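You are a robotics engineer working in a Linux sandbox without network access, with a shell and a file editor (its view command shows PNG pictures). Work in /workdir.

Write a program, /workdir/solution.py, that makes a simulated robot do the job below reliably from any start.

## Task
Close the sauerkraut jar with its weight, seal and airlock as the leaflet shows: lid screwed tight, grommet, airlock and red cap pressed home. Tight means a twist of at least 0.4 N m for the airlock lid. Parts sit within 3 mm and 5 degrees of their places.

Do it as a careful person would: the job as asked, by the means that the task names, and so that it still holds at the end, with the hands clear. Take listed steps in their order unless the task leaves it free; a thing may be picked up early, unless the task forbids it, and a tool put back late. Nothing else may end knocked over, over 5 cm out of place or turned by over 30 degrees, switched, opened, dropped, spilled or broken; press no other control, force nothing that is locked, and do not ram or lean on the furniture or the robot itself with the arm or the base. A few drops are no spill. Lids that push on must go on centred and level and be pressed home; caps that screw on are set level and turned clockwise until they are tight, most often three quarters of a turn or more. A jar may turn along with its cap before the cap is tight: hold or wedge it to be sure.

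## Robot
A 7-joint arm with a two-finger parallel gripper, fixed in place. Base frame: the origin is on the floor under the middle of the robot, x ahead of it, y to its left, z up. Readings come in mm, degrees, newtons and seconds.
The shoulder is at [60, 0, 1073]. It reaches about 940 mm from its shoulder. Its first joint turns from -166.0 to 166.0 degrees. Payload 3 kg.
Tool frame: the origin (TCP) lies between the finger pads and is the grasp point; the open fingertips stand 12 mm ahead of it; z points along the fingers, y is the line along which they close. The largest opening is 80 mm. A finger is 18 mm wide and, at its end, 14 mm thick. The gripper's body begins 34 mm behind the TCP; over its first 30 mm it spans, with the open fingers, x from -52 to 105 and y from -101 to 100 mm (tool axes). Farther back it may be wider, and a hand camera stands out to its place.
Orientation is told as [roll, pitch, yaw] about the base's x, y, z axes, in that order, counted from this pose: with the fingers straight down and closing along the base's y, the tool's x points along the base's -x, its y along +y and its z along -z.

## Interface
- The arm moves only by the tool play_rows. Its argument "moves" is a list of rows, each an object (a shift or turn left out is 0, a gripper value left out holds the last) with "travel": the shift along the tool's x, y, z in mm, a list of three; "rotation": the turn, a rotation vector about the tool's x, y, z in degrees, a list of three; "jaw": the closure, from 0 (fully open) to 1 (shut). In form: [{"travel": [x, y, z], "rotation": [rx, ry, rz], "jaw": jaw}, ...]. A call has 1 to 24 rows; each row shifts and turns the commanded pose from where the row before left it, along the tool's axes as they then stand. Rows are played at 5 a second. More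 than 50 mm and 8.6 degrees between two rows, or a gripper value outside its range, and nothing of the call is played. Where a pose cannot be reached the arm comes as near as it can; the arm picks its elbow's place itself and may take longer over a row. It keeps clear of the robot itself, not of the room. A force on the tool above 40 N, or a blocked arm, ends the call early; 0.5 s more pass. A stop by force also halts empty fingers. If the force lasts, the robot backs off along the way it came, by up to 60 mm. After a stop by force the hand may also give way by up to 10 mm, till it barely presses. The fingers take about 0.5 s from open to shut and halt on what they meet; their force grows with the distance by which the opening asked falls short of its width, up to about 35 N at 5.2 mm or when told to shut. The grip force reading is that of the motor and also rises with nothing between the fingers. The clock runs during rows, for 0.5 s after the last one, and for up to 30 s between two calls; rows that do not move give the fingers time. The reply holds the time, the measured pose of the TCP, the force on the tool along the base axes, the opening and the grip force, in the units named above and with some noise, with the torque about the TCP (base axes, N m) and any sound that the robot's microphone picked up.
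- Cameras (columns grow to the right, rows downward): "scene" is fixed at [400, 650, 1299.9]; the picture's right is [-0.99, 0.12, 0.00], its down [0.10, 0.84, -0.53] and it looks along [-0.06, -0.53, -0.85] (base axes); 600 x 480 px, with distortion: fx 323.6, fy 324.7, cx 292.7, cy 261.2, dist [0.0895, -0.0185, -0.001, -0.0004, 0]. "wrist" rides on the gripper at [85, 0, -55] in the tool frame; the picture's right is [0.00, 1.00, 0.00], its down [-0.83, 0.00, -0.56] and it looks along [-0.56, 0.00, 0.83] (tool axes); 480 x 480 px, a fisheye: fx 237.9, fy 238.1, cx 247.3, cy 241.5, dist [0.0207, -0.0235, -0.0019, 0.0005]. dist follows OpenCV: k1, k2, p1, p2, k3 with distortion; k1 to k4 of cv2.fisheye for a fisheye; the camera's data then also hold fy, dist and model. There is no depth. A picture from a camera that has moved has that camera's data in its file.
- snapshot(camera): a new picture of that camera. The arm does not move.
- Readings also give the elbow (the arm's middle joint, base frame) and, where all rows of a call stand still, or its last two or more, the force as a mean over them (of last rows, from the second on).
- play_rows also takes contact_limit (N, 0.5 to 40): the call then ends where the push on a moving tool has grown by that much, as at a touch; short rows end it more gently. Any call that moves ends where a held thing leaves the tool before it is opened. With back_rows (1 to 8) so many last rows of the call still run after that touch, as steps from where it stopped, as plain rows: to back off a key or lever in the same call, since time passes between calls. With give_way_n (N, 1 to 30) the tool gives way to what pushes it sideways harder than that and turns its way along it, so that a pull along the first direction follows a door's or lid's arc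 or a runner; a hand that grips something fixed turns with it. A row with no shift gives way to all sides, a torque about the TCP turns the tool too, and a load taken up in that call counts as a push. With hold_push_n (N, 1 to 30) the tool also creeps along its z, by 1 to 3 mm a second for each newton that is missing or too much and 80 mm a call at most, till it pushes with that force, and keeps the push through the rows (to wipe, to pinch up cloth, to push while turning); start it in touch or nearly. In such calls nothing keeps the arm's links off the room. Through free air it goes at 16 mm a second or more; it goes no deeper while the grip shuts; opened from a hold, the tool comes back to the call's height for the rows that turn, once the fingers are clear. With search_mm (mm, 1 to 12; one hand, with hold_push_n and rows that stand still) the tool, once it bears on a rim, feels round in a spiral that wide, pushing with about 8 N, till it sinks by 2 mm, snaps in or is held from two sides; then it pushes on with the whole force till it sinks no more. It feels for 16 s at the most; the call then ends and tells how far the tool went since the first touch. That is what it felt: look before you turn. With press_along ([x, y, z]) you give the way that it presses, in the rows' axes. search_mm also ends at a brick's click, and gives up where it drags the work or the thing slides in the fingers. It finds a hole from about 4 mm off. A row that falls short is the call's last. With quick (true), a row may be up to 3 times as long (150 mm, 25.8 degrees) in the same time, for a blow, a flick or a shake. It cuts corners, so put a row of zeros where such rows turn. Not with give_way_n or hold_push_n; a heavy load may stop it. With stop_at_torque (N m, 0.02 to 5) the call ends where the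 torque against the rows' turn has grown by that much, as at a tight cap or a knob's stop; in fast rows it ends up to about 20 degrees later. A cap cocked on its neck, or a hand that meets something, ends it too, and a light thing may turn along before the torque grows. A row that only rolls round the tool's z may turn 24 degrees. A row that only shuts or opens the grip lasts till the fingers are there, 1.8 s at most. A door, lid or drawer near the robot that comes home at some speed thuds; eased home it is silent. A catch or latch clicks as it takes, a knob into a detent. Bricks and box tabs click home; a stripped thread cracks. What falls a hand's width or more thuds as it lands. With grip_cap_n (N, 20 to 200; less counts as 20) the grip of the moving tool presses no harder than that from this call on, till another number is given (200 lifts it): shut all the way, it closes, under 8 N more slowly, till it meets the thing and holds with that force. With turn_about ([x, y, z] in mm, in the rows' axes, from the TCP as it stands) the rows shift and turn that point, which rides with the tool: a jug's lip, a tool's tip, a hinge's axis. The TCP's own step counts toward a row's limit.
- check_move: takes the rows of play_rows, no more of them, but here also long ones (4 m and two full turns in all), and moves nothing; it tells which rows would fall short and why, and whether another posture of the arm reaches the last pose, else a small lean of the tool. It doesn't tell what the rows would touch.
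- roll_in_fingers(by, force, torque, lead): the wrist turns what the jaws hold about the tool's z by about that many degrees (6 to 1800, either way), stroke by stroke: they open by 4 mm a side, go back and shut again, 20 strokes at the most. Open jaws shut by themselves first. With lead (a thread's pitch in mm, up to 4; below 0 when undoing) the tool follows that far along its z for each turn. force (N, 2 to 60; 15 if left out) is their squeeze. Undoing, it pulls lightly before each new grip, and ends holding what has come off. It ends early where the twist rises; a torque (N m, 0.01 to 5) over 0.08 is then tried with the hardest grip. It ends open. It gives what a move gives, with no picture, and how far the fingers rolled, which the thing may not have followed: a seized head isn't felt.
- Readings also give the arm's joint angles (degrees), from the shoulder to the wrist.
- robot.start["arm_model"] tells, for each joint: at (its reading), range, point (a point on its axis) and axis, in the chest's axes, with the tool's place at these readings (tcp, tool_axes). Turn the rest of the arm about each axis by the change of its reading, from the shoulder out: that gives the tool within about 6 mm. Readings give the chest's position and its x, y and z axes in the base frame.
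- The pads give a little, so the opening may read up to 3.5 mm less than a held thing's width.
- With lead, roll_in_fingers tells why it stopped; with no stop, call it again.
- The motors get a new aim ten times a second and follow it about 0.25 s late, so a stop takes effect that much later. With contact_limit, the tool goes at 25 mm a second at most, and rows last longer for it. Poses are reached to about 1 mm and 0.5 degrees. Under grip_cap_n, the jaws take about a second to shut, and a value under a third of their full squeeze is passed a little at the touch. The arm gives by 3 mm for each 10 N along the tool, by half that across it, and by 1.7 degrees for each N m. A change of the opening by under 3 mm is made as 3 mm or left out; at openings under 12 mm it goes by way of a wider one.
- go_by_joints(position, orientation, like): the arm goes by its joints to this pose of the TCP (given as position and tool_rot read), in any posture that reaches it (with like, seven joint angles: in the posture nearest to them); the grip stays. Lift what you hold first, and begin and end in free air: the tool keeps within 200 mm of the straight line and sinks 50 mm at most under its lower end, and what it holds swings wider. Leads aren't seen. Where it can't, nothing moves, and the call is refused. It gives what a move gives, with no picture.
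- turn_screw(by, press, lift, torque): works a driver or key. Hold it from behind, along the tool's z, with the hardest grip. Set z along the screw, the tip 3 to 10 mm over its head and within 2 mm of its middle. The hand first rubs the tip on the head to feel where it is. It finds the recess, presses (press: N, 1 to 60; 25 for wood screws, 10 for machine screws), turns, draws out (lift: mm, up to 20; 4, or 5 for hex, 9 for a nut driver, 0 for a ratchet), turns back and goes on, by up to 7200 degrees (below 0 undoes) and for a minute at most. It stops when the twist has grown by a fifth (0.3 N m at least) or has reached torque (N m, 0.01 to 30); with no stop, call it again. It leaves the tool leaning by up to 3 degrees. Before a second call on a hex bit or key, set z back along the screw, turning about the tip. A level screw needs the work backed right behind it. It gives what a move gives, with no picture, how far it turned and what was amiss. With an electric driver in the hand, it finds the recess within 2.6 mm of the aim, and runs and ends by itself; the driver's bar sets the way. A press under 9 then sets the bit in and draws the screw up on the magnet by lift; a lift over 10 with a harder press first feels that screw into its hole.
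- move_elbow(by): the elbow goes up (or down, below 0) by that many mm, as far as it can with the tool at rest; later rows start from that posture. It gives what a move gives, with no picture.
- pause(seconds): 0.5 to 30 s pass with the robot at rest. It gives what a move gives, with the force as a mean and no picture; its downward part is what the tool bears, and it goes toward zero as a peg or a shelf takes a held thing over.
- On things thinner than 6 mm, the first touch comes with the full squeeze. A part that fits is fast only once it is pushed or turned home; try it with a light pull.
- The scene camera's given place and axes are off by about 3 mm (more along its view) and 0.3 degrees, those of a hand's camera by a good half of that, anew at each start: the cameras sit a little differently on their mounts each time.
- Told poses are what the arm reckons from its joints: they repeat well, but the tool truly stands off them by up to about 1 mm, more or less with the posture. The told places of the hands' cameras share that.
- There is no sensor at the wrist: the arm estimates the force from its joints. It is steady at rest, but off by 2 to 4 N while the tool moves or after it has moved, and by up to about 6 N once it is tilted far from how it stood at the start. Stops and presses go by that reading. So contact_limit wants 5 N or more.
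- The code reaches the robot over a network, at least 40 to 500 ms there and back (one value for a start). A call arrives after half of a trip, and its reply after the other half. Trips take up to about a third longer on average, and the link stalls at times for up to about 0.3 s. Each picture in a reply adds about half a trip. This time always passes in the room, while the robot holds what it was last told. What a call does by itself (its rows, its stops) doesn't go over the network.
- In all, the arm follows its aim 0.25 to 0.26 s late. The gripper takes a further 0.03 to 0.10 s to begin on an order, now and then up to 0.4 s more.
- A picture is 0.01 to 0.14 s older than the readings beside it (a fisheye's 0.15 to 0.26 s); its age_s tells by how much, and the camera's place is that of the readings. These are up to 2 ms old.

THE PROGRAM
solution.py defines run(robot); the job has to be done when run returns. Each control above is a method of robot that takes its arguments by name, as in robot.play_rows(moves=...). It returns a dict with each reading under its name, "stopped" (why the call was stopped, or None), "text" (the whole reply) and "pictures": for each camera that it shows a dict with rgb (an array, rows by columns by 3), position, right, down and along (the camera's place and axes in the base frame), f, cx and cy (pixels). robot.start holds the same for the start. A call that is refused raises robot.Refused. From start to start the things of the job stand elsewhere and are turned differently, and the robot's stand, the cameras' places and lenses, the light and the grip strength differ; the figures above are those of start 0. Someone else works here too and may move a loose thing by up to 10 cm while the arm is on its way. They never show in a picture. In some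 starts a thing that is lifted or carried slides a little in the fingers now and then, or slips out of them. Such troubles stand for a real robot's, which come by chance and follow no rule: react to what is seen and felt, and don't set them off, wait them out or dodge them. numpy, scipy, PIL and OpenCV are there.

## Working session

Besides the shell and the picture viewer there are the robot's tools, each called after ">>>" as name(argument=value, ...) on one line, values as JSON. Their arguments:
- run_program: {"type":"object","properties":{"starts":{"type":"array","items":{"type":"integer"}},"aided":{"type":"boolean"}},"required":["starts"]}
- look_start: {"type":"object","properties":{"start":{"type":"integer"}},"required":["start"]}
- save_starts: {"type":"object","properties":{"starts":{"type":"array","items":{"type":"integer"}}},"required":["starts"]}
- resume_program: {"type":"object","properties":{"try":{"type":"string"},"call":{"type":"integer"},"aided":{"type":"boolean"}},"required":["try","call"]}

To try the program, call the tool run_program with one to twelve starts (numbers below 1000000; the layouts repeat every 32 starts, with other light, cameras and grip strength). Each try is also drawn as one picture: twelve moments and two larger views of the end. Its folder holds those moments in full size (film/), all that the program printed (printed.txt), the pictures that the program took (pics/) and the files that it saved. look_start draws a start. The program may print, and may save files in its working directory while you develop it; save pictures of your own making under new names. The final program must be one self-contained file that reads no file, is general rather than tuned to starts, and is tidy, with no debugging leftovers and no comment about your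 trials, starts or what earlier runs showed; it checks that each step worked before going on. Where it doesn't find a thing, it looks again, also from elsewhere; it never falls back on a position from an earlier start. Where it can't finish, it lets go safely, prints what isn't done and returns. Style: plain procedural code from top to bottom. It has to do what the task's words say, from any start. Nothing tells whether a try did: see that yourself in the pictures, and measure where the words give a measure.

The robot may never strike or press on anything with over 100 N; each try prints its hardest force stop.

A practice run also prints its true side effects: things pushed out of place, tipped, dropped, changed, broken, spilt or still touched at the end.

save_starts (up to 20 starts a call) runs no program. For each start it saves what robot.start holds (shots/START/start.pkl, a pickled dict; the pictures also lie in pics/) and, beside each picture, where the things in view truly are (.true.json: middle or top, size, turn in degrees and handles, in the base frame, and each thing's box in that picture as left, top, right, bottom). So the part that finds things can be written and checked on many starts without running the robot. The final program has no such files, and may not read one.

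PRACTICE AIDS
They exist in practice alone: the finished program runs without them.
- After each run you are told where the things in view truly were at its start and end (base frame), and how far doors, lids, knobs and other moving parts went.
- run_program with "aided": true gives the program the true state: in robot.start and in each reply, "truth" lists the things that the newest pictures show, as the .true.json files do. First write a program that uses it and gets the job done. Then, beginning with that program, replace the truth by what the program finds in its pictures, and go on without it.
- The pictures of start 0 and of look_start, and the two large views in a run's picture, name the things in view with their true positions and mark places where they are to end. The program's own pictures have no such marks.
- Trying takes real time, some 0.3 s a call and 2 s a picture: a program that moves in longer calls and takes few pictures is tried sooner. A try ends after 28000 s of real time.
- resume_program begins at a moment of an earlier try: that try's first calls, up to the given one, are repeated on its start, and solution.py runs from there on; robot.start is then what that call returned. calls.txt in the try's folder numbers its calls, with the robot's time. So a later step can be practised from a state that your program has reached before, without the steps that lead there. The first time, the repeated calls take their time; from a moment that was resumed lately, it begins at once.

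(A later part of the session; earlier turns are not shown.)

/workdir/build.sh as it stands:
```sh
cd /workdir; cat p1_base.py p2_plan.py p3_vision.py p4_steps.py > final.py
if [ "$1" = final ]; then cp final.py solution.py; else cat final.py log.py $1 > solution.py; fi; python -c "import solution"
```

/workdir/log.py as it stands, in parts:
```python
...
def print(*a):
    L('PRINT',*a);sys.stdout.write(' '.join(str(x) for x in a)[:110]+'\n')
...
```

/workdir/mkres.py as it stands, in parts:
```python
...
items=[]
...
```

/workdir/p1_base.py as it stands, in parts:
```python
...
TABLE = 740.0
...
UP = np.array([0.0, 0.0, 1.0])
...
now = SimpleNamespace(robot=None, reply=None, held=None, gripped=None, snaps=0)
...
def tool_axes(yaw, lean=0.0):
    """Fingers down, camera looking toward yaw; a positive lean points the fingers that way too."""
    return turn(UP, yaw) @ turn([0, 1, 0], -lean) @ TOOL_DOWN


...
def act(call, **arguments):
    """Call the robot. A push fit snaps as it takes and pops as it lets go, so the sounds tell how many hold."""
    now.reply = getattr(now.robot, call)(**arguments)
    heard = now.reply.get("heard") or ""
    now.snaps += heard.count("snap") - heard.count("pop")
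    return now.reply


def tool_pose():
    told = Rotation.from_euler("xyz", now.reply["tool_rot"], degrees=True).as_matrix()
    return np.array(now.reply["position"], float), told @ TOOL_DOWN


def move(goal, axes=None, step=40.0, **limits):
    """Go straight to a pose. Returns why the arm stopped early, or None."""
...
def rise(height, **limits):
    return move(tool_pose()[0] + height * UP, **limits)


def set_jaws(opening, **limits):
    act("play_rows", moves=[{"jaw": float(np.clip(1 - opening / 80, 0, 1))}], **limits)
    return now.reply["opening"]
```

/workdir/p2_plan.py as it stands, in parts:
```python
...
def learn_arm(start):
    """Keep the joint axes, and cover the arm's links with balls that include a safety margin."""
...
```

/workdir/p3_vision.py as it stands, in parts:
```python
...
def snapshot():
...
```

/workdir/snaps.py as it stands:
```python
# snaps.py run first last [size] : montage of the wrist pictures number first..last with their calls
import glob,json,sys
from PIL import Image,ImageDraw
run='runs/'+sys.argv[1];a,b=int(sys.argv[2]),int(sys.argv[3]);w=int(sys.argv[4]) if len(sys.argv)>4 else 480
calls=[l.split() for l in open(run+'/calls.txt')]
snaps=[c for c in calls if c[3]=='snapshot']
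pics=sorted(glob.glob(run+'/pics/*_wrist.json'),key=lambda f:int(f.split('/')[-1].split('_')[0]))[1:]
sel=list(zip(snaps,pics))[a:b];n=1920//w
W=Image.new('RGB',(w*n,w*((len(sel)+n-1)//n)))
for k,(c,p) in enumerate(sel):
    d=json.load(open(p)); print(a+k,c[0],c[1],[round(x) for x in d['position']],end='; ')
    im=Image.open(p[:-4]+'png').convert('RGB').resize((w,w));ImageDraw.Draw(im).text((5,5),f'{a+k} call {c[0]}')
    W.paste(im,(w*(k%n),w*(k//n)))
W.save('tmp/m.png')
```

View /workdir/tmp/m.png

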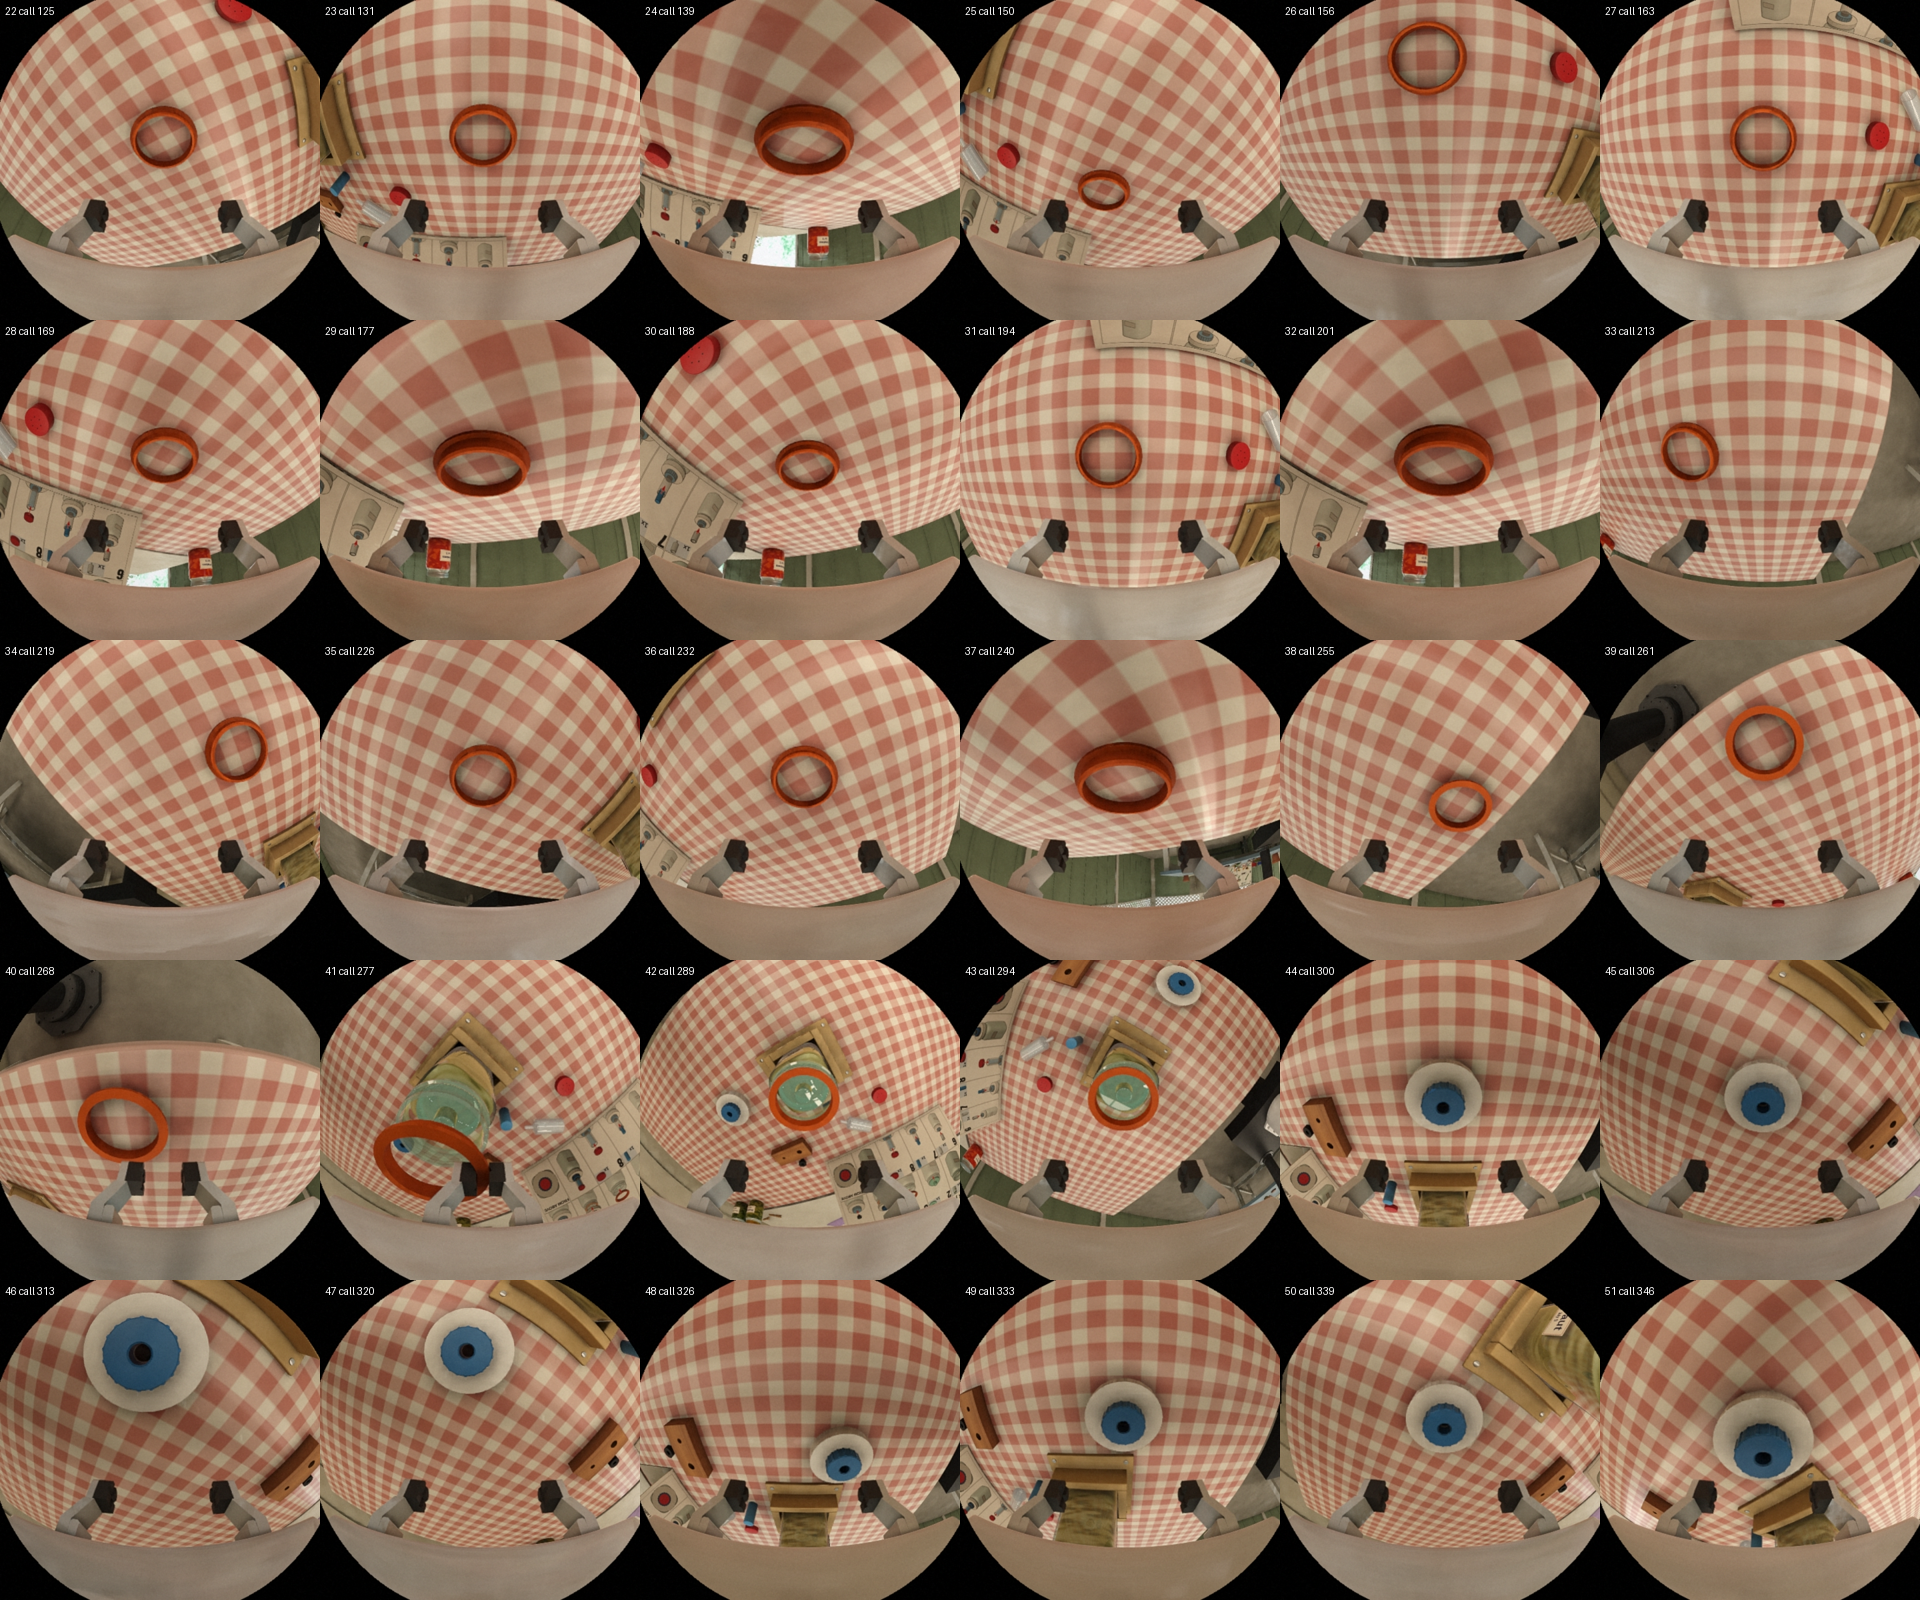

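```bash
cd /workdir; cat mkres.py; echo ----; cat res.sh; echo ----; cat rl.sh; echo ---; sed -n '108,150p' runs/073_start92053/calls.txt | tr '\n' ';'
cat > solution.py <<'EOF'
def run(robot):
    r=robot.start
    print({k:v for k,v in r.items() if k not in('pictures','arm_model','truth','text')})
    r=robot.snapshot(camera='wrist')
    for t in r.get('truth',[]): print(t['name'],t['centre'],t.get('tilt'))
EOF
```

```text
# usage: run:resume_call:name[:full]
import pickle,zlib,base64,sys,glob,re
items=[]
for a in sys.argv[1:]:
    run,c,name,*full=a.split(':');off=int(c.split('+')[0]) if '+' in c else 0;c=eval(c)
    s=max(k for k in (int(f[-7:-4]) for f in glob.glob(f'runs/{run}/s[0-9][0-9][0-9].pkl')) if k<=c-off)
    line=[l for l in open(f'runs/{run}/calls.txt') if re.match(rf'\s*{c}\D',l)][0]
    print(a,s,line.strip()[:100])
    t=float(re.search(r'([\d.]+) ?s\b',line).group(1))
    items.append((t,name,bool(full),pickle.load(open(f'runs/{run}/s{s:03}.pkl','rb'))))
blob=base64.b85encode(zlib.compress(pickle.dumps(items),9)).decode()
open('ex6.py','w').write(f'''
import zlib,base64
_items=pickle.loads(zlib.decompress(base64.b85decode({blob!r})))
class _Done(Exception):pass
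def flips(name):
    global wrong_tilt
    globals()['_cur']=lambda:name
    f=let_go
    def lg(*a):
        _verbose[0]=1;f(*a);_verbose[0]=None
    globals().update(let_go=lg)
    sign=-1
    for k in range(8):
        try:
            part=locate(name);go_overhead();sign=-1 if part.axis[2]>0.7 else 1 if part.axis[2]<-0.7 else sign
            wrong_tilt=lambda n,u:np.degrees(np.arccos(np.clip(sign*u,-1,1)))
            r=ways_to_grip(name,part,rough_grips)
            if not r:shove(name,part);continue
            pick(name,part,r);put_down(name)
        except Trouble as e:
            print(e);back_off(name)
            if 'nowhere' in str(e):return
def _verb():
    f=let_go;g=locate;n=[0]
    def lg(*a):
        _verbose[0]=1;f(*a);_verbose[0]=None
    def lc(name):
        n[0]+=1
        if n[0]>5:raise _Done
        return g(name)
    globals().update(let_go=lg,locate=lc)
def _resumed(robot):
    global put_on
    t,name,full,(st,maps,cloth,T,armv,j)=min(_items,key=lambda it:abs(it[0]-robot.start['clock']))
    vars(camera).update(st['camera']);vars(room).update(st['room']);vars(now).update(st['now']);vars(arm).update(armv)
    room.maps,room.cloth=maps,cloth;_T.update(T);now.robot,now.reply=robot,robot.start
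    L('RESUMED',name,t,robot.start['clock'])
    if name.startswith('flip'):pass
    elif not full:
        now.held=None;globals()['_cur']=lambda:name
        def put_on(n):
            h=in_room(now.held);look=snapshot();print('GOT',n,_err(n,h),now.held.axis);raise _Done
        set_jaws(80);go_overhead();snapshot()
        for n,tt in _T.items():
            if n in SHAPES:room.parts[n]=pose([*tt['centre'][:2],TABLE])
    else:back_off(name)
    if name.startswith('flip'):return flips(name[4:])
    _verb()
    try:print(name,assemble(name))
    except _Done:pass
_run=_resumed
''')
print(len(blob))
----
python mkres.py 047_start171:93+140:flipseal 039_start180:356:grommet:full 039_start173:303:grommet:full 037_start161:135:cap 037_start172:309:cap 037_start180:344:cap 037_start183:341:cap 051_start169:343+37:weight 037_start183:490:weight 037_start180:251:grommet 037_start161:225:lid 037_start172:355:lid 037_start169:207:lid >/dev/null && sh build.sh ex6.py
----
for r in $(ls -d runs/* | tail -$1); do echo $r; grep -vE " fit |found" $r/log.txt | grep -E -A2 ">> put_down|>> let_go|PRINT|>> shove" | grep -vE "^--|back_off|put_down|END|slant (0|15|30) "| cut -c1-140 | head -${2:-24}; done
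---
108 172.3 s play_rows;109 175.1 s play_rows;110 176.6 s play_rows;111 177.7 s pause;112 177.7 s snapshot;113 179.0 s play_rows;114 180.3 s play_rows;115 184.2 s play_rows;116 186.2 s play_rows;117 187.2 s pause;118 187.3 s snapshot;119 191.3 s play_rows;120 193.2 s play_rows;121 194.0 s play_rows;122 197.3 s play_rows;123 199.3 s play_rows;124 200.3 s pause;125 200.4 s snapshot;126 201.6 s play_rows;127 203.4 s play_rows;128 208.8 s play_rows;129 210.9 s play_rows;130 212.0 s pause;131 212.0 s snapshot;132 214.9 s play_rows;133 216.7 s play_rows;134 220.9 s play_rows;135 226.2 s play_rows;136 227.0 s play_rows;137 227.8 s play_rows;138 228.8 s pause;139 228.9 s snapshot;140 231.3 s play_rows;141 232.6 s play_rows;142 234.4 s play_rows;143 235.7 s play_rows;144 237.7 s play_rows;145 239.0 s play_rows;146 240.2 s play_rows;147 242.7 s play_rows;148 244.7 s play_rows;149 245.7 s pause;150 245.8 s snapshot;
```

>>> resume_program(try="073_start92053", call=139, aided=true)

```text
start 92053: the program ran to its end; ended at 229 s after 1 calls; force stops 0; side effects: none; picture: runs/074_start92053/film.png
truly, at the start (base frame, mm): glass pickling weight middle [449.0, 324.0, 758.0], turned 180.0 degrees; jar seal middle [624.0, 445.0, 746.0], turned 25.0 degrees; airlock float middle [708.0, 197.0, 765.0], turned -24.0 degrees; airlock lid middle [594.0, -12.0, 758.0], turned -123.0 degrees; rubber grommet middle [852.0, 45.0, 749.0], turned 10.0 degrees; airlock body middle [786.0, 241.0, 757.0], turned -131.0 degrees; airlock cap middle [744.0, 327.0, 746.0], turned -101.0 degrees
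truly, at the end (base frame, mm): glass pickling weight middle [595.0, 199.0, 884.0], turned 169.0 degrees; jar seal middle [636.0, 472.0, 746.0], turned -172.0 degrees; airlock lid middle [594.0, -12.0, 758.0], turned -123.0 degrees; rubber grommet middle [852.0, 45.0, 749.0], turned 10.0 degrees; airlock body middle [786.0, 241.0, 757.0], turned -131.0 degrees; airlock cap middle [744.0, 327.0, 746.0], turned -101.0 degrees; sauerkraut jar middle [595.0, 200.0, 832.0], turned -90.0 degrees; airlock leaflet middle [978.0, 318.0, 873.0], turned -87.0 degrees
{'stopped': None, 'clock': 228.9, 'position': [633.4, 469.1, 804.3], 'tool_rot': [0.0, -24.1, 34.0], 'ft_force': [0.3, -0.4, 1.0], 'torque': [0.12, -0.03, 0.27], 'opening': 79.9, 'finger_force': 0.0, 'joint angles': [35.1, 47.8, 3.3, 96.9, -17.9, 11.8, 19.6], 'elbow': [293.9, 169.9, 1224.0], 'chest position': [-0.1, 0.0, 1073.0], 'chest axes': [[1.0, 0.0, 0.0], [0.0, 1.0, 0.0], [0.0, 0.0, 1.0]], 'taken': ''}
glass pickling weight [595.0, 199.0, 884.0] 0
jar seal [636.0, 472.0, 746.0] 180
airlock float [708.0, 197.0, 765.0] 0
airlock lid [594.0, -12.0, 758.0] 0
rubber grommet [852.0, 45.0, 749.0] 0
airlock body [786.0, 241.0, 757.0] 90
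airlock cap [744.0, 327.0, 746.0] 0
sauerkraut jar [595.0, 200.0, 832.0] 0
airlock leaflet [978.0, 318.0, 873.0] 0
```

```bash
cd /workdir; cat > ex9.py <<'EOF'


np.set_printoptions(precision=1,suppress=True,linewidth=200)
def T(n='seal'):
    r=now.robot.snapshot(camera='wrist')
    for t in r.get('truth',[]):
        if t['name'].endswith(n): return np.array(t['centre']),t['tilt']
    return None,None
def st(tag,see=True):
    r=now.reply; print(tag,np.array(r['position']),'op',r['opening'],'ff',r['finger_force'],'F',np.array(r['ft_force']),(r['stopped'] or '')[:45],T() if see else '')
def run(robot):
    now.robot,now.reply=robot,robot.start; learn_arm(robot.start)
    for lean,op,dz in ((24,0,4.5),(24,60,4.5),(24,45,4.5),(40,60,4.5),(40,0,4.5),(10,60,4.5)):
        c,t=T()
        if c is None or t<170: print('gone',c,t); return
        axes=tool_axes(34,lean)
        place=np.array([*c[:2],TABLE+dz+abs(axes[2])@[9,0,12]])
        move(place+45*UP,axes,step=15); set_jaws(80)
        move(place,axes,step=5,contact_limit=7); print('--',lean,op)
        set_jaws(op); act('pause',seconds=0.5); st('shut')
        s=rise(30,step=6); st('lift')
        if not s:
            rise(-29,step=6)
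        set_jaws(80); rise(45,step=10)
EOF
cat p1_base.py p2_plan.py p3_vision.py ex9.py > solution.py
```

```text
(no output)
```

>>> resume_program(try="073_start92053", call=139, aided=true)

```text
start 92053: the program ran to its end; ended at 242 s after 13 calls; force stops 0; side effects: none; picture: runs/075_start92053/film.png
truly, at the start (base frame, mm): glass pickling weight middle [449.0, 324.0, 758.0], turned 180.0 degrees; jar seal middle [624.0, 445.0, 746.0], turned 25.0 degrees; airlock float middle [708.0, 197.0, 765.0], turned -24.0 degrees; airlock lid middle [594.0, -12.0, 758.0], turned -123.0 degrees; rubber grommet middle [852.0, 45.0, 749.0], turned 10.0 degrees; airlock body middle [786.0, 241.0, 757.0], turned -131.0 degrees; airlock cap middle [744.0, 327.0, 746.0], turned -101.0 degrees
truly, at the end (base frame, mm): 
-- 24 0
shut [635.1 471.7 759.1] op 33.7 ff 36.4 F [ 0.3  0.2 -0.6]  (array([635., 472., 747.]), 178)
lift [635.4 471.4 789. ] op 33.7 ff 36.1 F [-0.1  1.1 -1.3]  (array([635., 472., 776.]), 180)
gone None None
```

```bash
cd /workdir; ls runs/075_start92053/pics | tail -8; python - <<'EOF'
from PIL import Image
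import glob
F=sorted(glob.glob('runs/075_start92053/pics/*wrist.png'))[-4:]
W=Image.new('RGB',(480*4,480))
for k,f in enumerate(F): W.paste(Image.open(f),(480*k,0))
W.save('tmp/m.png')
EOF
```

```text
170_wrist.json
170_wrist.png
176_wrist.json
176_wrist.png
178_wrist.json
178_wrist.png
183_wrist.json
183_wrist.png
```

View /workdir/tmp/m.png

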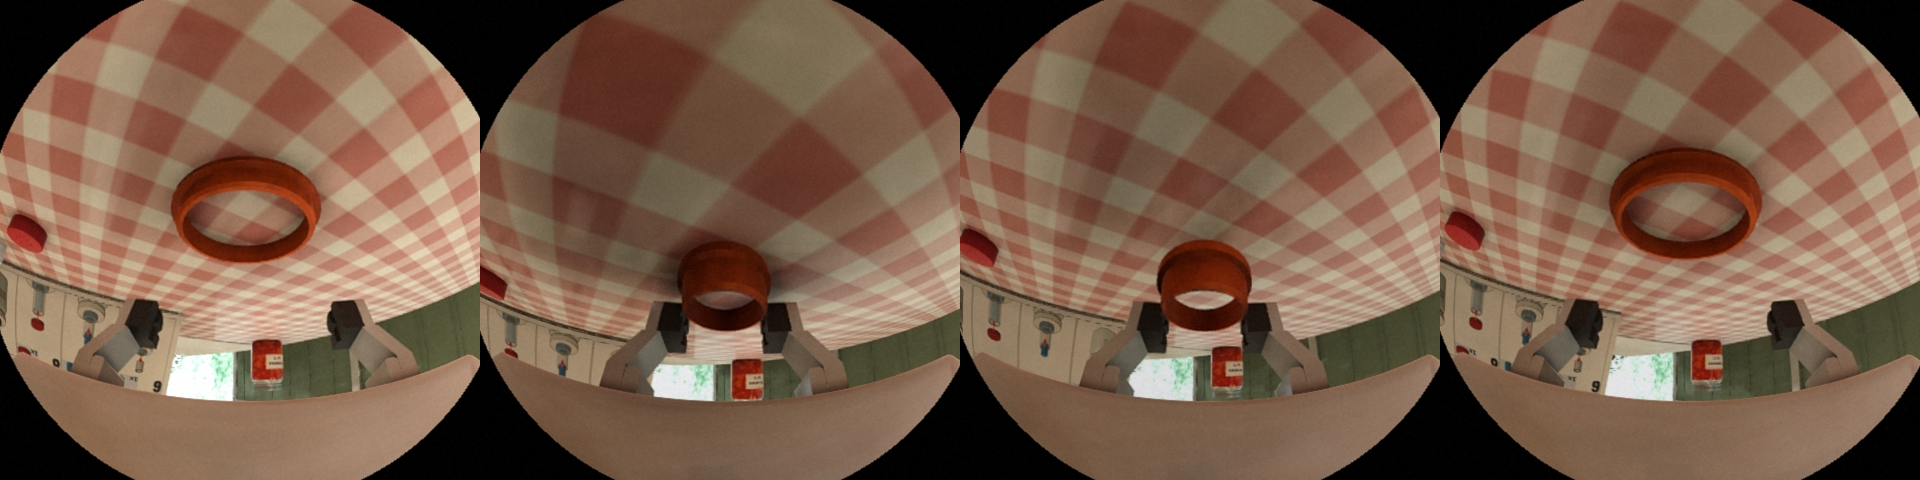

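```bash
cd /workdir; cat > solution.py <<'EOF'
def run(robot):
    r=robot.start
    print({k:v for k,v in r.items() if k in('stopped','position','tool_rot','opening','finger_force','ft_force','heard')})
    r=robot.snapshot(camera='wrist')
    for t in r.get('truth',[]):
        if 'seal' in t['name']: print(t['name'],t['centre'],t.get('tilt'))
EOF
```

```text
(no output)
```

>>> resume_program(try="073_start92053", call=141, aided=true)

```text
start 92053: the program ran to its end; ended at 233 s after 1 calls; force stops 1, the hardest at 40 N; side effects: kj seal is still touched; picture: runs/076_start92053/film.png
truly, at the start (base frame, mm): glass pickling weight middle [449.0, 324.0, 758.0], turned 180.0 degrees; jar seal middle [624.0, 445.0, 746.0], turned 25.0 degrees; airlock float middle [708.0, 197.0, 765.0], turned -24.0 degrees; airlock lid middle [594.0, -12.0, 758.0], turned -123.0 degrees; rubber grommet middle [852.0, 45.0, 749.0], turned 10.0 degrees; airlock body middle [786.0, 241.0, 757.0], turned -131.0 degrees; airlock cap middle [744.0, 327.0, 746.0], turned -101.0 degrees
truly, at the end (base frame, mm): glass pickling weight middle [595.0, 199.0, 884.0], turned 169.0 degrees; jar seal middle [636.0, 473.0, 747.0], turned -176.0 degrees; airlock lid middle [594.0, -12.0, 758.0], turned -123.0 degrees; rubber grommet middle [852.0, 45.0, 749.0], turned 10.0 degrees; airlock body middle [786.0, 241.0, 757.0], turned -131.0 degrees; airlock cap middle [744.0, 327.0, 746.0], turned -101.0 degrees; sauerkraut jar middle [595.0, 200.0, 832.0], turned -90.0 degrees; airlock leaflet middle [978.0, 318.0, 873.0], turned -87.0 degrees
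{'stopped': 'stopped in row 1: the force on the tool passed its limit at 40 N (the readings are from after the stop); the commanded pose is now the measured one', 'position': [632.1, 469.9, 761.5], 'tool_rot': [-0.2, -24.0, 34.2], 'ft_force': [-0.9, -0.1, -0.3], 'opening': 33.6, 'finger_force': 36.3}
jar seal [636.0, 473.0, 747.0] 180
```

>>> resume_program(try="073_start92053", call=142, aided=true)

```text
start 92053: the program ran to its end; ended at 234 s after 1 calls; force stops 1, the hardest at 40 N; side effects: kj seal is still touched; picture: runs/077_start92053/film.png
truly, at the start (base frame, mm): glass pickling weight middle [449.0, 324.0, 758.0], turned 180.0 degrees; jar seal middle [624.0, 445.0, 746.0], turned 25.0 degrees; airlock float middle [708.0, 197.0, 765.0], turned -24.0 degrees; airlock lid middle [594.0, -12.0, 758.0], turned -123.0 degrees; rubber grommet middle [852.0, 45.0, 749.0], turned 10.0 degrees; airlock body middle [786.0, 241.0, 757.0], turned -131.0 degrees; airlock cap middle [744.0, 327.0, 746.0], turned -101.0 degrees
truly, at the end (base frame, mm): glass pickling weight middle [595.0, 199.0, 884.0], turned 169.0 degrees; jar seal middle [638.0, 473.0, 790.0], turned -176.0 degrees; airlock lid middle [594.0, -12.0, 758.0], turned -123.0 degrees; rubber grommet middle [852.0, 45.0, 749.0], turned 10.0 degrees; airlock body middle [786.0, 241.0, 757.0], turned -131.0 degrees; airlock cap middle [744.0, 327.0, 746.0], turned -101.0 degrees; sauerkraut jar middle [595.0, 200.0, 832.0], turned -90.0 degrees; airlock leaflet middle [978.0, 318.0, 873.0], turned -87.0 degrees
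{'stopped': None, 'position': [633.9, 469.6, 804.4], 'tool_rot': [-0.3, -24.0, 34.2], 'ft_force': [-1.3, 0.8, -1.6], 'opening': 33.3, 'finger_force': 35.0}
jar seal [638.0, 473.0, 790.0] 179
```

```bash
cd /workdir; cat > ex9.py <<'EOF'


np.set_printoptions(precision=1,suppress=True,linewidth=200)
def T(n='seal'):
    for cam in('wrist','scene'):
        r=now.robot.snapshot(camera=cam)
        for t in r.get('truth',[]):
            if t['name'].endswith(n): return np.array(t['centre']),t['tilt']
    return None,None
def st(tag,see=True):
    r=now.reply; c,t=T()
    print(tag,'z',r['position'][2],'op',r['opening'],'ff',r['finger_force'],'F',np.array(r['ft_force']),(r['stopped'] or '')[11:45],None if c is None else (c-tool_pose()[0])@tool_pose()[1],t)
    return c
def run(robot):
    now.robot,now.reply=robot,robot.start; learn_arm(robot.start); last=None
    for lean,op,dz in ((24,64,4.5),(24,55,4.5),(40,64,4.5),(40,55,4.5),(24,0,4.5),(24,0,6)):
        c,t=T()
        if c is None: c,t=last,180
        if t<170: print('gone',c,t); return
        axes=tool_axes(34,lean); last=c
        place=np.array([*c[:2],TABLE+dz+abs(axes[2])@[9,0,12]])
        move(place+45*UP,axes,step=15); set_jaws(80)
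        move(place,axes,step=5,contact_limit=7); print('--',lean,op,dz)
        set_jaws(op); st('shut')
        s=rise(30,step=6); st('lift')
        if not s:
            act('pause',seconds=10); st('10s')
            for k in range(2):
                s=s or rise(-20,step=20) or rise(20,step=20)
            st('shake')
        if not s: rise(-28,step=6,contact_limit=6)
        set_jaws(80); rise(45,step=10)
EOF
cat p1_base.py p2_plan.py p3_vision.py ex9.py > solution.py
```

```text
(no output)
```

>>> resume_program(try="073_start92053", call=139, aided=true)

```text
start 92053: the program ran to its end; ended at 383 s after 112 calls; force stops 0; side effects: none; picture: runs/078_start92053/film.png
truly, at the start (base frame, mm): glass pickling weight middle [449.0, 324.0, 758.0], turned 180.0 degrees; jar seal middle [624.0, 445.0, 746.0], turned 25.0 degrees; airlock float middle [708.0, 197.0, 765.0], turned -24.0 degrees; airlock lid middle [594.0, -12.0, 758.0], turned -123.0 degrees; rubber grommet middle [852.0, 45.0, 749.0], turned 10.0 degrees; airlock body middle [786.0, 241.0, 757.0], turned -131.0 degrees; airlock cap middle [744.0, 327.0, 746.0], turned -101.0 degrees
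truly, at the end (base frame, mm): glass pickling weight middle [595.0, 199.0, 884.0], turned 169.0 degrees; jar seal middle [637.0, 476.0, 746.0], turned -180.0 degrees; airlock lid middle [594.0, -12.0, 758.0], turned -123.0 degrees; rubber grommet middle [852.0, 45.0, 749.0], turned 10.0 degrees; airlock body middle [786.0, 241.0, 757.0], turned -131.0 degrees; airlock cap middle [744.0, 327.0, 746.0], turned -101.0 degrees; sauerkraut jar middle [595.0, 200.0, 832.0], turned -90.0 degrees; airlock leaflet middle [978.0, 318.0, 873.0], turned -87.0 degrees
-- 24 64 4.5
shut z 758.8 op 64.1 ff 0.8 F [-0.1 -0.2  0. ]  [ 4.   0.8 12.2] 180
lift z 789.0 op 64.0 ff 0.0 F [ 0.7  0.9 -2.3]  [15.6  1.2 40.1] 180
10s z 788.9 op 64.0 ff 0.0 F [ 0.6  0.8 -2.4]  None None
shake z 788.2 op 64.0 ff 0.1 F [ 0.5  1.6 -1. ]  None None
-- 24 55 4.5
shut z 759.8 op 55.2 ff 0.8 F [-0.4  0.4  0.1]  [ 4.8  0.5 11.9] 180
lift z 789.7 op 55.0 ff 0.0 F [-0.5  1.3 -3.6]  [16.7  1.4 40.4] 180
10s z 789.9 op 55.0 ff 0.1 F [-0.6  1.3 -3.5]  [16.8  1.4 40.6] 180
shake z 789.0 op 55.0 ff 0.1 F [-1.2  0.8 -0.1]  [15.8  1.8 40. ] 180
-- 40 64 4.5
shut z 763.0 op 64.1 ff 0.8 F [-1.7  0.4 -0.3]  [ 9.2  1.  13.2] 180
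lift z 793.2 op 64.0 ff 0.1 F [-0.2  1.  -1.3]  [29.   0.4 37.3] 180
10s z 793.2 op 64.0 ff 0.0 F [-0.3  1.  -1.1]  [29.1  0.5 37.2] 180
shake z 792.7 op 64.0 ff 0.1 F [-0.5  0.3 -2.4]  [28.4  0.7 37.1] 180
-- 40 55 4.5
shut z 762.4 op 55.2 ff 0.5 F [-0.9  0.1 -0.6]  [ 9.9  1.  11.8] 180
lift z 791.9 op 55.0 ff 0.0 F [-1.7  0.4 -3.2]  [29.   0.2 35.6] 180
10s z 791.9 op 55.0 ff 0.1 F [-1.8  0.5 -3.1]  [29.   0.1 35.5] 180
shake z 791.5 op 55.0 ff 0.1 F [-0.9  0.7 -1.5]  [28.8 -0.1 35.2] 180
-- 24 0 4.5
shut z 758.8 op 33.6 ff 36.0 F [-1.   0.4 -0.1]  [ 4.4  0.6 11. ] 180
lift z 788.2 op 33.5 ff 35.3 F [ 0.1  0.4 -1.8]  [ 4.8  0.2 11.2] 180
10s z 788.3 op 33.9 ff 35.4 F [ 0.1  0.3 -1.7]  [ 4.8  0.9 12.4] 179
shake z 788.5 op 33.9 ff 34.8 F [-0.2  0.5 -0.6]  [ 5.3  0.2 12.4] 179
-- 24 0 6
shut z 762.7 op 33.5 ff 35.8 F [-1.9 -1.2  3.5]  [ 6.2  0.9 14.4] 180
lift z 791.3 op 33.5 ff 35.3 F [-0.2  0.3 -2. ]  [ 6.9  0.1 14.8] 180
10s z 791.3 op 33.5 ff 35.5 F [-0.2  0.4 -1.8]  [ 6.5  0.9 15. ] 180
shake z 790.4 op 33.5 ff 36.4 F [-0.3  1.  -0.6]  [ 6.3  0.1 15.1] 180
```

```bash
cd /workdir; cat > ex9.py <<'EOF'


np.set_printoptions(precision=1,suppress=True,linewidth=200)
def T(n='seal'):
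    for cam in('wrist','scene'):
        r=now.robot.snapshot(camera=cam)
        for t in r.get('truth',[]):
            if t['name'].endswith(n): return np.array(t['centre']),t['tilt']
    return None,None
def st(tag,see=True):
    r=now.reply; c,t=T()
    print(tag,'z',r['position'][2],'op',r['opening'],(r['stopped'] or '')[11:45],None if c is None else (c-tool_pose()[0])@tool_pose()[1],t)
    return c
def run(robot):
    now.robot,now.reply=robot,robot.start; learn_arm(robot.start); last=None
    for lean,op,dz in ((24,0,4.5),(10,0,4.5),(40,0,4.5),(24,0,6),(24,0,7.5),(24,0,9)):
        c,t=T()
        if c is None: c,t=last,180
        if t<170: print('gone',c,t); return
        axes=tool_axes(34,lean); last=c
        place=np.array([*c[:2],TABLE+dz+abs(axes[2])@[9,0,12]])
        move(place+45*UP,axes,step=15); set_jaws(80)
        move(place,axes,step=5,contact_limit=7); print('--',lean,op,dz)
        set_jaws(op); st('shut')
        s=rise(45,step=8) or rise(40,step=15) or move(np.array([600,440,1100.])); st('high')
        if not s: s=move(np.array([500,440,1100.]),tool_axes(34,-50)); st('tilt')
        if not s: s=move(np.array([600,440,1100.]),axes) or move(place+30*UP); st('back')
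        if not s: rise(-28,step=6,contact_limit=6)
        set_jaws(80); rise(45,step=10)
        if s: move(place+200*UP,axes)
EOF
cat p1_base.py p2_plan.py p3_vision.py ex9.py > solution.py
```

```text
(no output)
```

>>> resume_program(try="073_start92053", call=139, aided=true)

```text
start 92053: the program ran to its end; ended at 368 s after 110 calls; force stops 0; side effects: none; picture: runs/079_start92053/film.png
truly, at the start (base frame, mm): glass pickling weight middle [449.0, 324.0, 758.0], turned 180.0 degrees; jar seal middle [624.0, 445.0, 746.0], turned 25.0 degrees; airlock float middle [708.0, 197.0, 765.0], turned -24.0 degrees; airlock lid middle [594.0, -12.0, 758.0], turned -123.0 degrees; rubber grommet middle [852.0, 45.0, 749.0], turned 10.0 degrees; airlock body middle [786.0, 241.0, 757.0], turned -131.0 degrees; airlock cap middle [744.0, 327.0, 746.0], turned -101.0 degrees
truly, at the end (base frame, mm): glass pickling weight middle [595.0, 199.0, 884.0], turned 169.0 degrees; jar seal middle [641.0, 480.0, 746.0], turned -180.0 degrees; airlock lid middle [594.0, -12.0, 758.0], turned -123.0 degrees; rubber grommet middle [852.0, 45.0, 749.0], turned 10.0 degrees; airlock body middle [786.0, 241.0, 757.0], turned -131.0 degrees; airlock cap middle [744.0, 327.0, 746.0], turned -101.0 degrees; sauerkraut jar middle [595.0, 200.0, 832.0], turned -90.0 degrees; airlock leaflet middle [978.0, 318.0, 873.0], turned -87.0 degrees
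-- 24 0 4.5
shut z 759.5 op 33.5  [ 4.2  0.6 12.9] 179
high z 1100.0 op 33.5  [ 4.4  0.5 13.3] 178
tilt z 1100.5 op 33.5  [ 6.1  0.1 14. ] 122
back z 788.9 op 33.5  [ 5.4  0.2 13.9] 178
-- 10 0 4.5
shut z 759.7 op 33.6  [ 2.4  1.3 12.5] 180
high z 1100.3 op 33.6  [ 1.8  0.3 13.2] 179
tilt z 1098.5 op 33.7  [ 2.8  0.4 14. ] 140
back z 788.6 op 33.5  [ 2.2  0.2 15.5] 179
-- 40 0 4.5
shut z 762.6 op 33.5  [ 9.4  0.6 12.5] 180
high z 1099.4 op 33.5  [ 9.7  0.6 12. ] 180
tilt z 1099.5 op 33.5  [11.6  0.2 12.4] 105
back z 789.8 op 33.5  [ 9.6  1.  12.6] 180
-- 24 0 6
shut z 761.6 op 33.5  [ 4.7  0.3 13.9] 179
high z 1100.1 op 33.5  [ 4.8  0.7 14.4] 179
tilt z 1098.5 op 33.5  [ 5.9 -0.1 14.2] 122
back z 791.2 op 33.5  [ 4.2  0.9 17. ] 177
-- 24 0 7.5
shut z 762.5 op 33.5  [ 1.7  1.1 16.2] 180
high z 1100.0 op 33.6  [ 2.2  0.4 16.5] 180
tilt z 1099.6 op 33.7  [ 3.3 -0.  16.1] 123
back z 791.6 op 33.7  [ 2.   0.7 16.2] 179
-- 24 0 9
shut z 763.7 op 33.5  [ 6.2  0.5 15.5] 180
high z 1099.6 op 33.5  [ 7.1  0.1 16.1] 180
tilt z 1100.3 op 33.5  [ 7.   0.6 16.9] 123
back z 792.3 op 33.5  [ 5.9  0.1 16.3] 180
```

```bash
cd /workdir; python - <<'EOF'
s=open('ex9.py').read()
s=s[:s.index('def run')]+'''def run(robot):
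    now.robot,now.reply=robot,robot.start; learn_arm(robot.start)
    st('start'); act('pause',seconds=8); st('8s')
    for k in range(8):
        s=rise(37,step=13); st('up')
        if s: return
    move(np.array([500,440,1100.]),tool_axes(34,-50)); st('tilt')
'''
open('ex9.py','w').write(s)
EOF
cat p1_base.py p2_plan.py p3_vision.py ex9.py > solution.py
```

```text
(no output)
```

>>> resume_program(try="073_start92053", call=142, aided=true)

```text
start 92053: the program ran to its end; ended at 248 s after 11 calls; force stops 1, the hardest at 40 N; side effects: none; picture: runs/080_start92053/film.png
truly, at the start (base frame, mm): glass pickling weight middle [449.0, 324.0, 758.0], turned 180.0 degrees; jar seal middle [624.0, 445.0, 746.0], turned 25.0 degrees; airlock float middle [708.0, 197.0, 765.0], turned -24.0 degrees; airlock lid middle [594.0, -12.0, 758.0], turned -123.0 degrees; rubber grommet middle [852.0, 45.0, 749.0], turned 10.0 degrees; airlock body middle [786.0, 241.0, 757.0], turned -131.0 degrees; airlock cap middle [744.0, 327.0, 746.0], turned -101.0 degrees
truly, at the end (base frame, mm): glass pickling weight middle [595.0, 199.0, 884.0], turned 169.0 degrees; jar seal middle [837.0, 524.0, 792.0], turned 170.0 degrees; airlock float middle [708.0, 197.0, 765.0], turned -24.0 degrees; airlock body middle [786.0, 241.0, 757.0], turned -131.0 degrees; airlock cap middle [744.0, 327.0, 746.0], turned -101.0 degrees; sauerkraut jar middle [595.0, 200.0, 832.0], turned -90.0 degrees; airlock leaflet middle [978.0, 318.0, 873.0], turned -87.0 degrees
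start z 804.4 op 33.3  [ 1.   0.6 15.3] 179
8s z 804.2 op 33.5  [ 1.3  0.6 16. ] 179
up z 841.0 op 33.5  [ 1.5  1.  14.7] 179
up z 877.6 op 33.3  [ 1.9  0.5 15.1] 179
up z 914.8 op 33.5  [ 2.   0.5 15.3] 179
up z 952.3 op 0.0 row 3: the held thing left the too [-96.  -51.4 214.1] 67
```

```bash
cd /workdir; sh build.sh final; cat runs/0{58,59,63,72,73}_*/printed.txt | grep tight | awk '{print $4}' | sort -n | tr '\n' ' '; echo; grep -il crack runs/*/log.txt runs/*/printed.txt | head; for r in runs/057_start20[0-5]; do grep -B14 " twist" $r/log.txt | grep -A16 "STOP.*torque\|STOP.*twist" | grep -o "Tz [-0-9.]*\|twist [0-9.]*" | tr '\n' ' '; echo; done; grep -m1 -A25 ">> screw_lid" runs/057_start200/log.txt | cut -c1-220
```

```text
0.69 0.80 0.81 0.81 0.82 0.82 0.83 0.83 0.84 0.84 0.84 0.85 0.85 0.86 0.86 0.86 0.87 0.87 0.88 0.88 0.88 0.88 0.88 0.89 0.89 0.89 0.89 0.90 0.90 0.90 0.90 0.90 0.90 0.91 0.91 0.91 0.91 0.92 0.92 0.92 0.95 0.95 0.98 1.02 1.03 1.04 1.06 1.07 1.11 1.11 1.12 1.12 1.13 1.17 1.19 1.27 1.33 1.46 
Tz -0.1 Tz 0.16 Tz 0.3 Tz 0.33 Tz 0.47 Tz 0.42 Tz 0.94 twist 0.93 
Tz 0.09 Tz 0.25 Tz 0.2 Tz 0.35 Tz 0.2 Tz 0.89 Tz 1.16 twist 1.05 
Tz 0.15 Tz 0.19 Tz 0.13 Tz 0.16 Tz 0.2 Tz 0.12 Tz 0.13 Tz 0.25 Tz 0.43 Tz 0.88 Tz 0.94 Tz 1.0 twist 0.85 
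Tz 0.34 Tz 0.25 Tz 0.35 Tz 0.31 Tz 0.41 Tz 0.48 Tz 1.11 twist 1.04 

Tz 0.05 Tz 0.23 Tz 0.25 Tz 0.35 Tz 0.28 Tz 0.26 Tz 0.21 Tz 0.69 Tz 0.93 Tz 1.25 twist 1.07 
[184 324s] >> screw_lid
[185 325s]  plan 0.2s n=10 cost 8 gap 55 slant 0 joints True [  0.  8.  -0. 129.  -0.  43. -180.]
[189 336s] >> turn_lid
[190 338s]  . [596.4 -0.4 945.1] F [0.5 0.3 1. ] Tz 0.02 48.4 [ 0  0 931] 0  
[190 338s]  shut 48.4 41.5
[191 344s]  . [596.1  0.4 941.2] F [-2.2 1.3 3.2] Tz -0.03 48.4 [ 0  0 927] 0 {'hold_push_n': 5} 
[191 344s]  twist 0.00
[195 352s] >> turn_lid
[196 354s]  . [596.3  0. 941.5] F [0.2 1.1 0.9] Tz 0.02 48.6 [ 0  0 927] 0  
[196 354s]  shut 48.6 41.4
[197 360s]  . [595.8  0.4 937.6] F [-2.8 0.  5.4] Tz 0.12 48.4 [ 0  0 923] 0 {'hold_push_n': 5} 
[197 360s]  twist 0.00
[201 367s] >> turn_lid
[202 369s]  . [596.1  0.1 937.2] F [ 0.5 -1.4 0.9] Tz 0.03 48.4 [ 0  0 923] 0  
[202 369s]  shut 48.4 41.5
[203 371s]  . [595.2 -0.4 936.2] F [ 1.8 -0.5 -0.1] Tz -0.1 48.9 [ 0  0 921] 0 {'hold_push_n': 5} STOP row 9: the torque grew by the amount asked; the commanded p
[204 372s]  . [595.1 -0.4 936.2] F [ 0. -0.8 1.2] Tz 0.16 48.9 [ 0  0 921] 0  
[205 373s]  . [594.8 -0.3 936.2] F [-1.5 -1.9 1.3] Tz 0.3 48.9 [ 0  0 921] 0  
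[206 374s]  . [595.2 -0.4 936.3] F [-2.6 -1.6 1.6] Tz 0.33 48.9 [ 1  0 922] 0  
[207 375s]  . [595.2 -0.8 936.2] F [ 0.4 -2.3 -0.3] Tz 0.47 48.9 [ 0  0 921] 0  
[208 376s]  . [595.4 -1.4 936.3] F [-1.3 -3.1 0.3] Tz 0.42 48.9 [ 0  0 921] 0  
[209 377s]  . [595.3 -1.2 936.3] F [-1.9 -2.7 1.7] Tz 0.94 48.9 [ 0  0 921] 0  
[209 377s]  twist 0.93
[213 382s]  plan 1.6s n=242 cost 14 gap 112 slant 0 joints False [ 1.  0. -1. 124.  0. 55. -90.]
[218 388s]  plan 1.3s n=217 cost 24 gap 112 slant 0 joints False [ -3.  0.  3. 124. -0. 55. 60.]
[222 397s]  fit see_on_jar lid v33 score 0.81 moved [-0.7 -2.1 -0.2] 4.9deg err [ 0.2 -0.5 -0.3] tilt 4.9/0
```

```bash
cd /workdir; awk 'NR>165 && NR<225 {printf "%s %s %s; ",$1,$2,$4}' runs/073_start84045/calls.txt; cat > solution.py <<'EOF'
def run(robot):
    r=robot.start
    print(r['opening'],r['finger_force'],r['torque'],r['tool_rot'])
    if r['opening']>55:
        print('open'); return
    for k in range(14):
        r=robot.play_rows(moves=[{"rotation":[0,0,0.6]}])
        print(k,r['torque'][2],r['tool_rot'][2],r.get('heard'),r['stopped'])
        if r.get('heard'): break
EOF
```

```text
166 268.4 pause; 167 268.5 snapshot; 168 269.6 play_rows; 169 270.3 play_rows; 170 271.4 pause; 171 274.1 play_rows; 172 275.1 play_rows; 173 276.3 play_rows; 174 277.9 play_rows; 175 278.9 play_rows; 176 281.1 play_rows; 177 282.1 play_rows; 178 283.2 pause; 179 283.2 snapshot; 180 284.3 play_rows; 181 289.8 play_rows; 182 290.8 play_rows; 183 291.9 pause; 184 292.0 snapshot; 185 293.1 play_rows; 186 297.9 play_rows; 187 299.3 play_rows; 188 300.3 play_rows; 189 302.1 play_rows; 190 303.7 play_rows; 191 309.4 play_rows; 192 310.4 play_rows; 193 311.6 play_rows; 194 314.8 play_rows; 195 316.4 play_rows; 196 317.9 play_rows; 197 323.3 play_rows;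 198 324.5 play_rows; 199 325.7 play_rows; 200 328.7 play_rows; 201 330.3 play_rows; 202 331.8 play_rows; 203 334.2 play_rows; 204 335.0 play_rows; 205 335.8 play_rows; 206 336.7 play_rows; 207 337.4 play_rows; 208 338.4 play_rows; 209 339.6 play_rows; 210 341.2 play_rows; 211 342.2 play_rows; 212 343.9 play_rows; 213 344.9 play_rows; 214 346.0 pause; 215 346.1 snapshot; 216 347.1 play_rows; 217 352.4 play_rows; 218 353.4 play_rows; 219 354.5 pause; 220 354.6 snapshot; 221 355.7 play_rows; 222 356.5 play_rows; 223 359.5 play_rows; 224 361.6 play_rows; 
```

>>> resume_program(try="073_start84045", call=207)

```text
start 84045: the program ran to its end; ended at 349 s after 14 calls; force stops 0; side effects: kj lid is still touched; picture: runs/081_start84045/film.png
truly, at the start (base frame, mm): glass pickling weight middle [592.0, 241.0, 758.0], turned 88.0 degrees; jar seal middle [768.0, 60.0, 746.0], turned 131.0 degrees; airlock float middle [390.0, 134.0, 765.0], turned 67.0 degrees; airlock lid middle [665.0, -94.0, 758.0], turned 83.0 degrees; rubber grommet middle [768.0, 191.0, 749.0], turned -164.0 degrees; airlock body middle [698.0, -221.0, 757.0], turned -26.0 degrees; airlock cap middle [684.0, 283.0, 746.0], turned -114.0 degrees; sauerkraut jar middle [595.0, 50.0, 832.0], turned -90.0 degrees
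truly, at the end (base frame, mm): glass pickling weight middle [595.0, 50.0, 884.0], turned 69.0 degrees; airlock float middle [390.0, 134.0, 765.0], turned 67.0 degrees; airlock lid middle [595.0, 50.0, 921.0], turned -95.0 degrees; rubber grommet middle [768.0, 191.0, 749.0], turned -164.0 degrees; airlock body middle [698.0, -221.0, 757.0], turned -26.0 degrees; airlock cap middle [684.0, 283.0, 746.0], turned -114.0 degrees; sauerkraut jar middle [595.0, 50.0, 832.0], turned -95.0 degrees; drying block middle [795.0, -110.0, 752.0], turned -90.0 degrees; airlock leaflet middle [970.0, 217.0, 873.0], turned -86.0 degrees
48.0 42.1 [-0.06, 0.58, 1.53] [0.0, 0.0, 99.0]
0 1.49 98.5 None None
1 1.43 97.8 None None
2 1.37 97.3 None None
3 1.49 96.7 None None
4 0.99 96.0 None None
5 1.18 95.6 None None
6 1.14 94.4 None None
7 1.06 93.8 None None
8 0.89 93.1 None None
9 0.86 92.6 None None
10 0.93 91.9 None None
11 0.81 91.3 None None
12 0.97 90.6 None None
13 1.06 90.0 None None
```

```bash
cd /workdir; cat runs/063_start38046/printed.txt; tail -1 runs/063_start38046/calls.txt; python snaps.py 063_start38046 11 23 320
```

```text
Trouble with the weight: stopped in row 5: the held thing left the tool; the commanded pose is now the measured one
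Trouble with the weight: the fingers missed the weight
Trouble with the weight: the fingers missed the weight
Trouble with the weight: there is no clear way
Trouble with the weight: there is no clear way
Trouble with the weight: the fingers missed the weight
Trouble with the weight: the fingers missed the weight
Trouble with the weight: there is no clear way
Trouble with the weight: there is no clear way
Trouble with the weight: the fingers missed the weight
Trouble with the weight: the fingers missed the weight
Trouble with the weight: there is no clear way
Not done: weight, seal, lid, grommet, body, float, cap
252 493.8 s play_rows
11 49 101.6 [474, 202, 926]; 12 55 115.8 [590, 319, 927]; 13 62 133.9 [598, 253, 878]; 14 66 140.6 [600, 254, 834]; 15 76 158.3 [668, 59, 1052]; 16 81 169.8 [510, 100, 1052]; 17 87 181.1 [512, 140, 1021]; 18 97 198.2 [522, 142, 1051]; 19 102 209.8 [637, 26, 1052]; 20 108 219.1 [640, 40, 1026]; 21 118 236.2 [638, 27, 1051]; 22 123 248.1 [521, 142, 1051]; 
```

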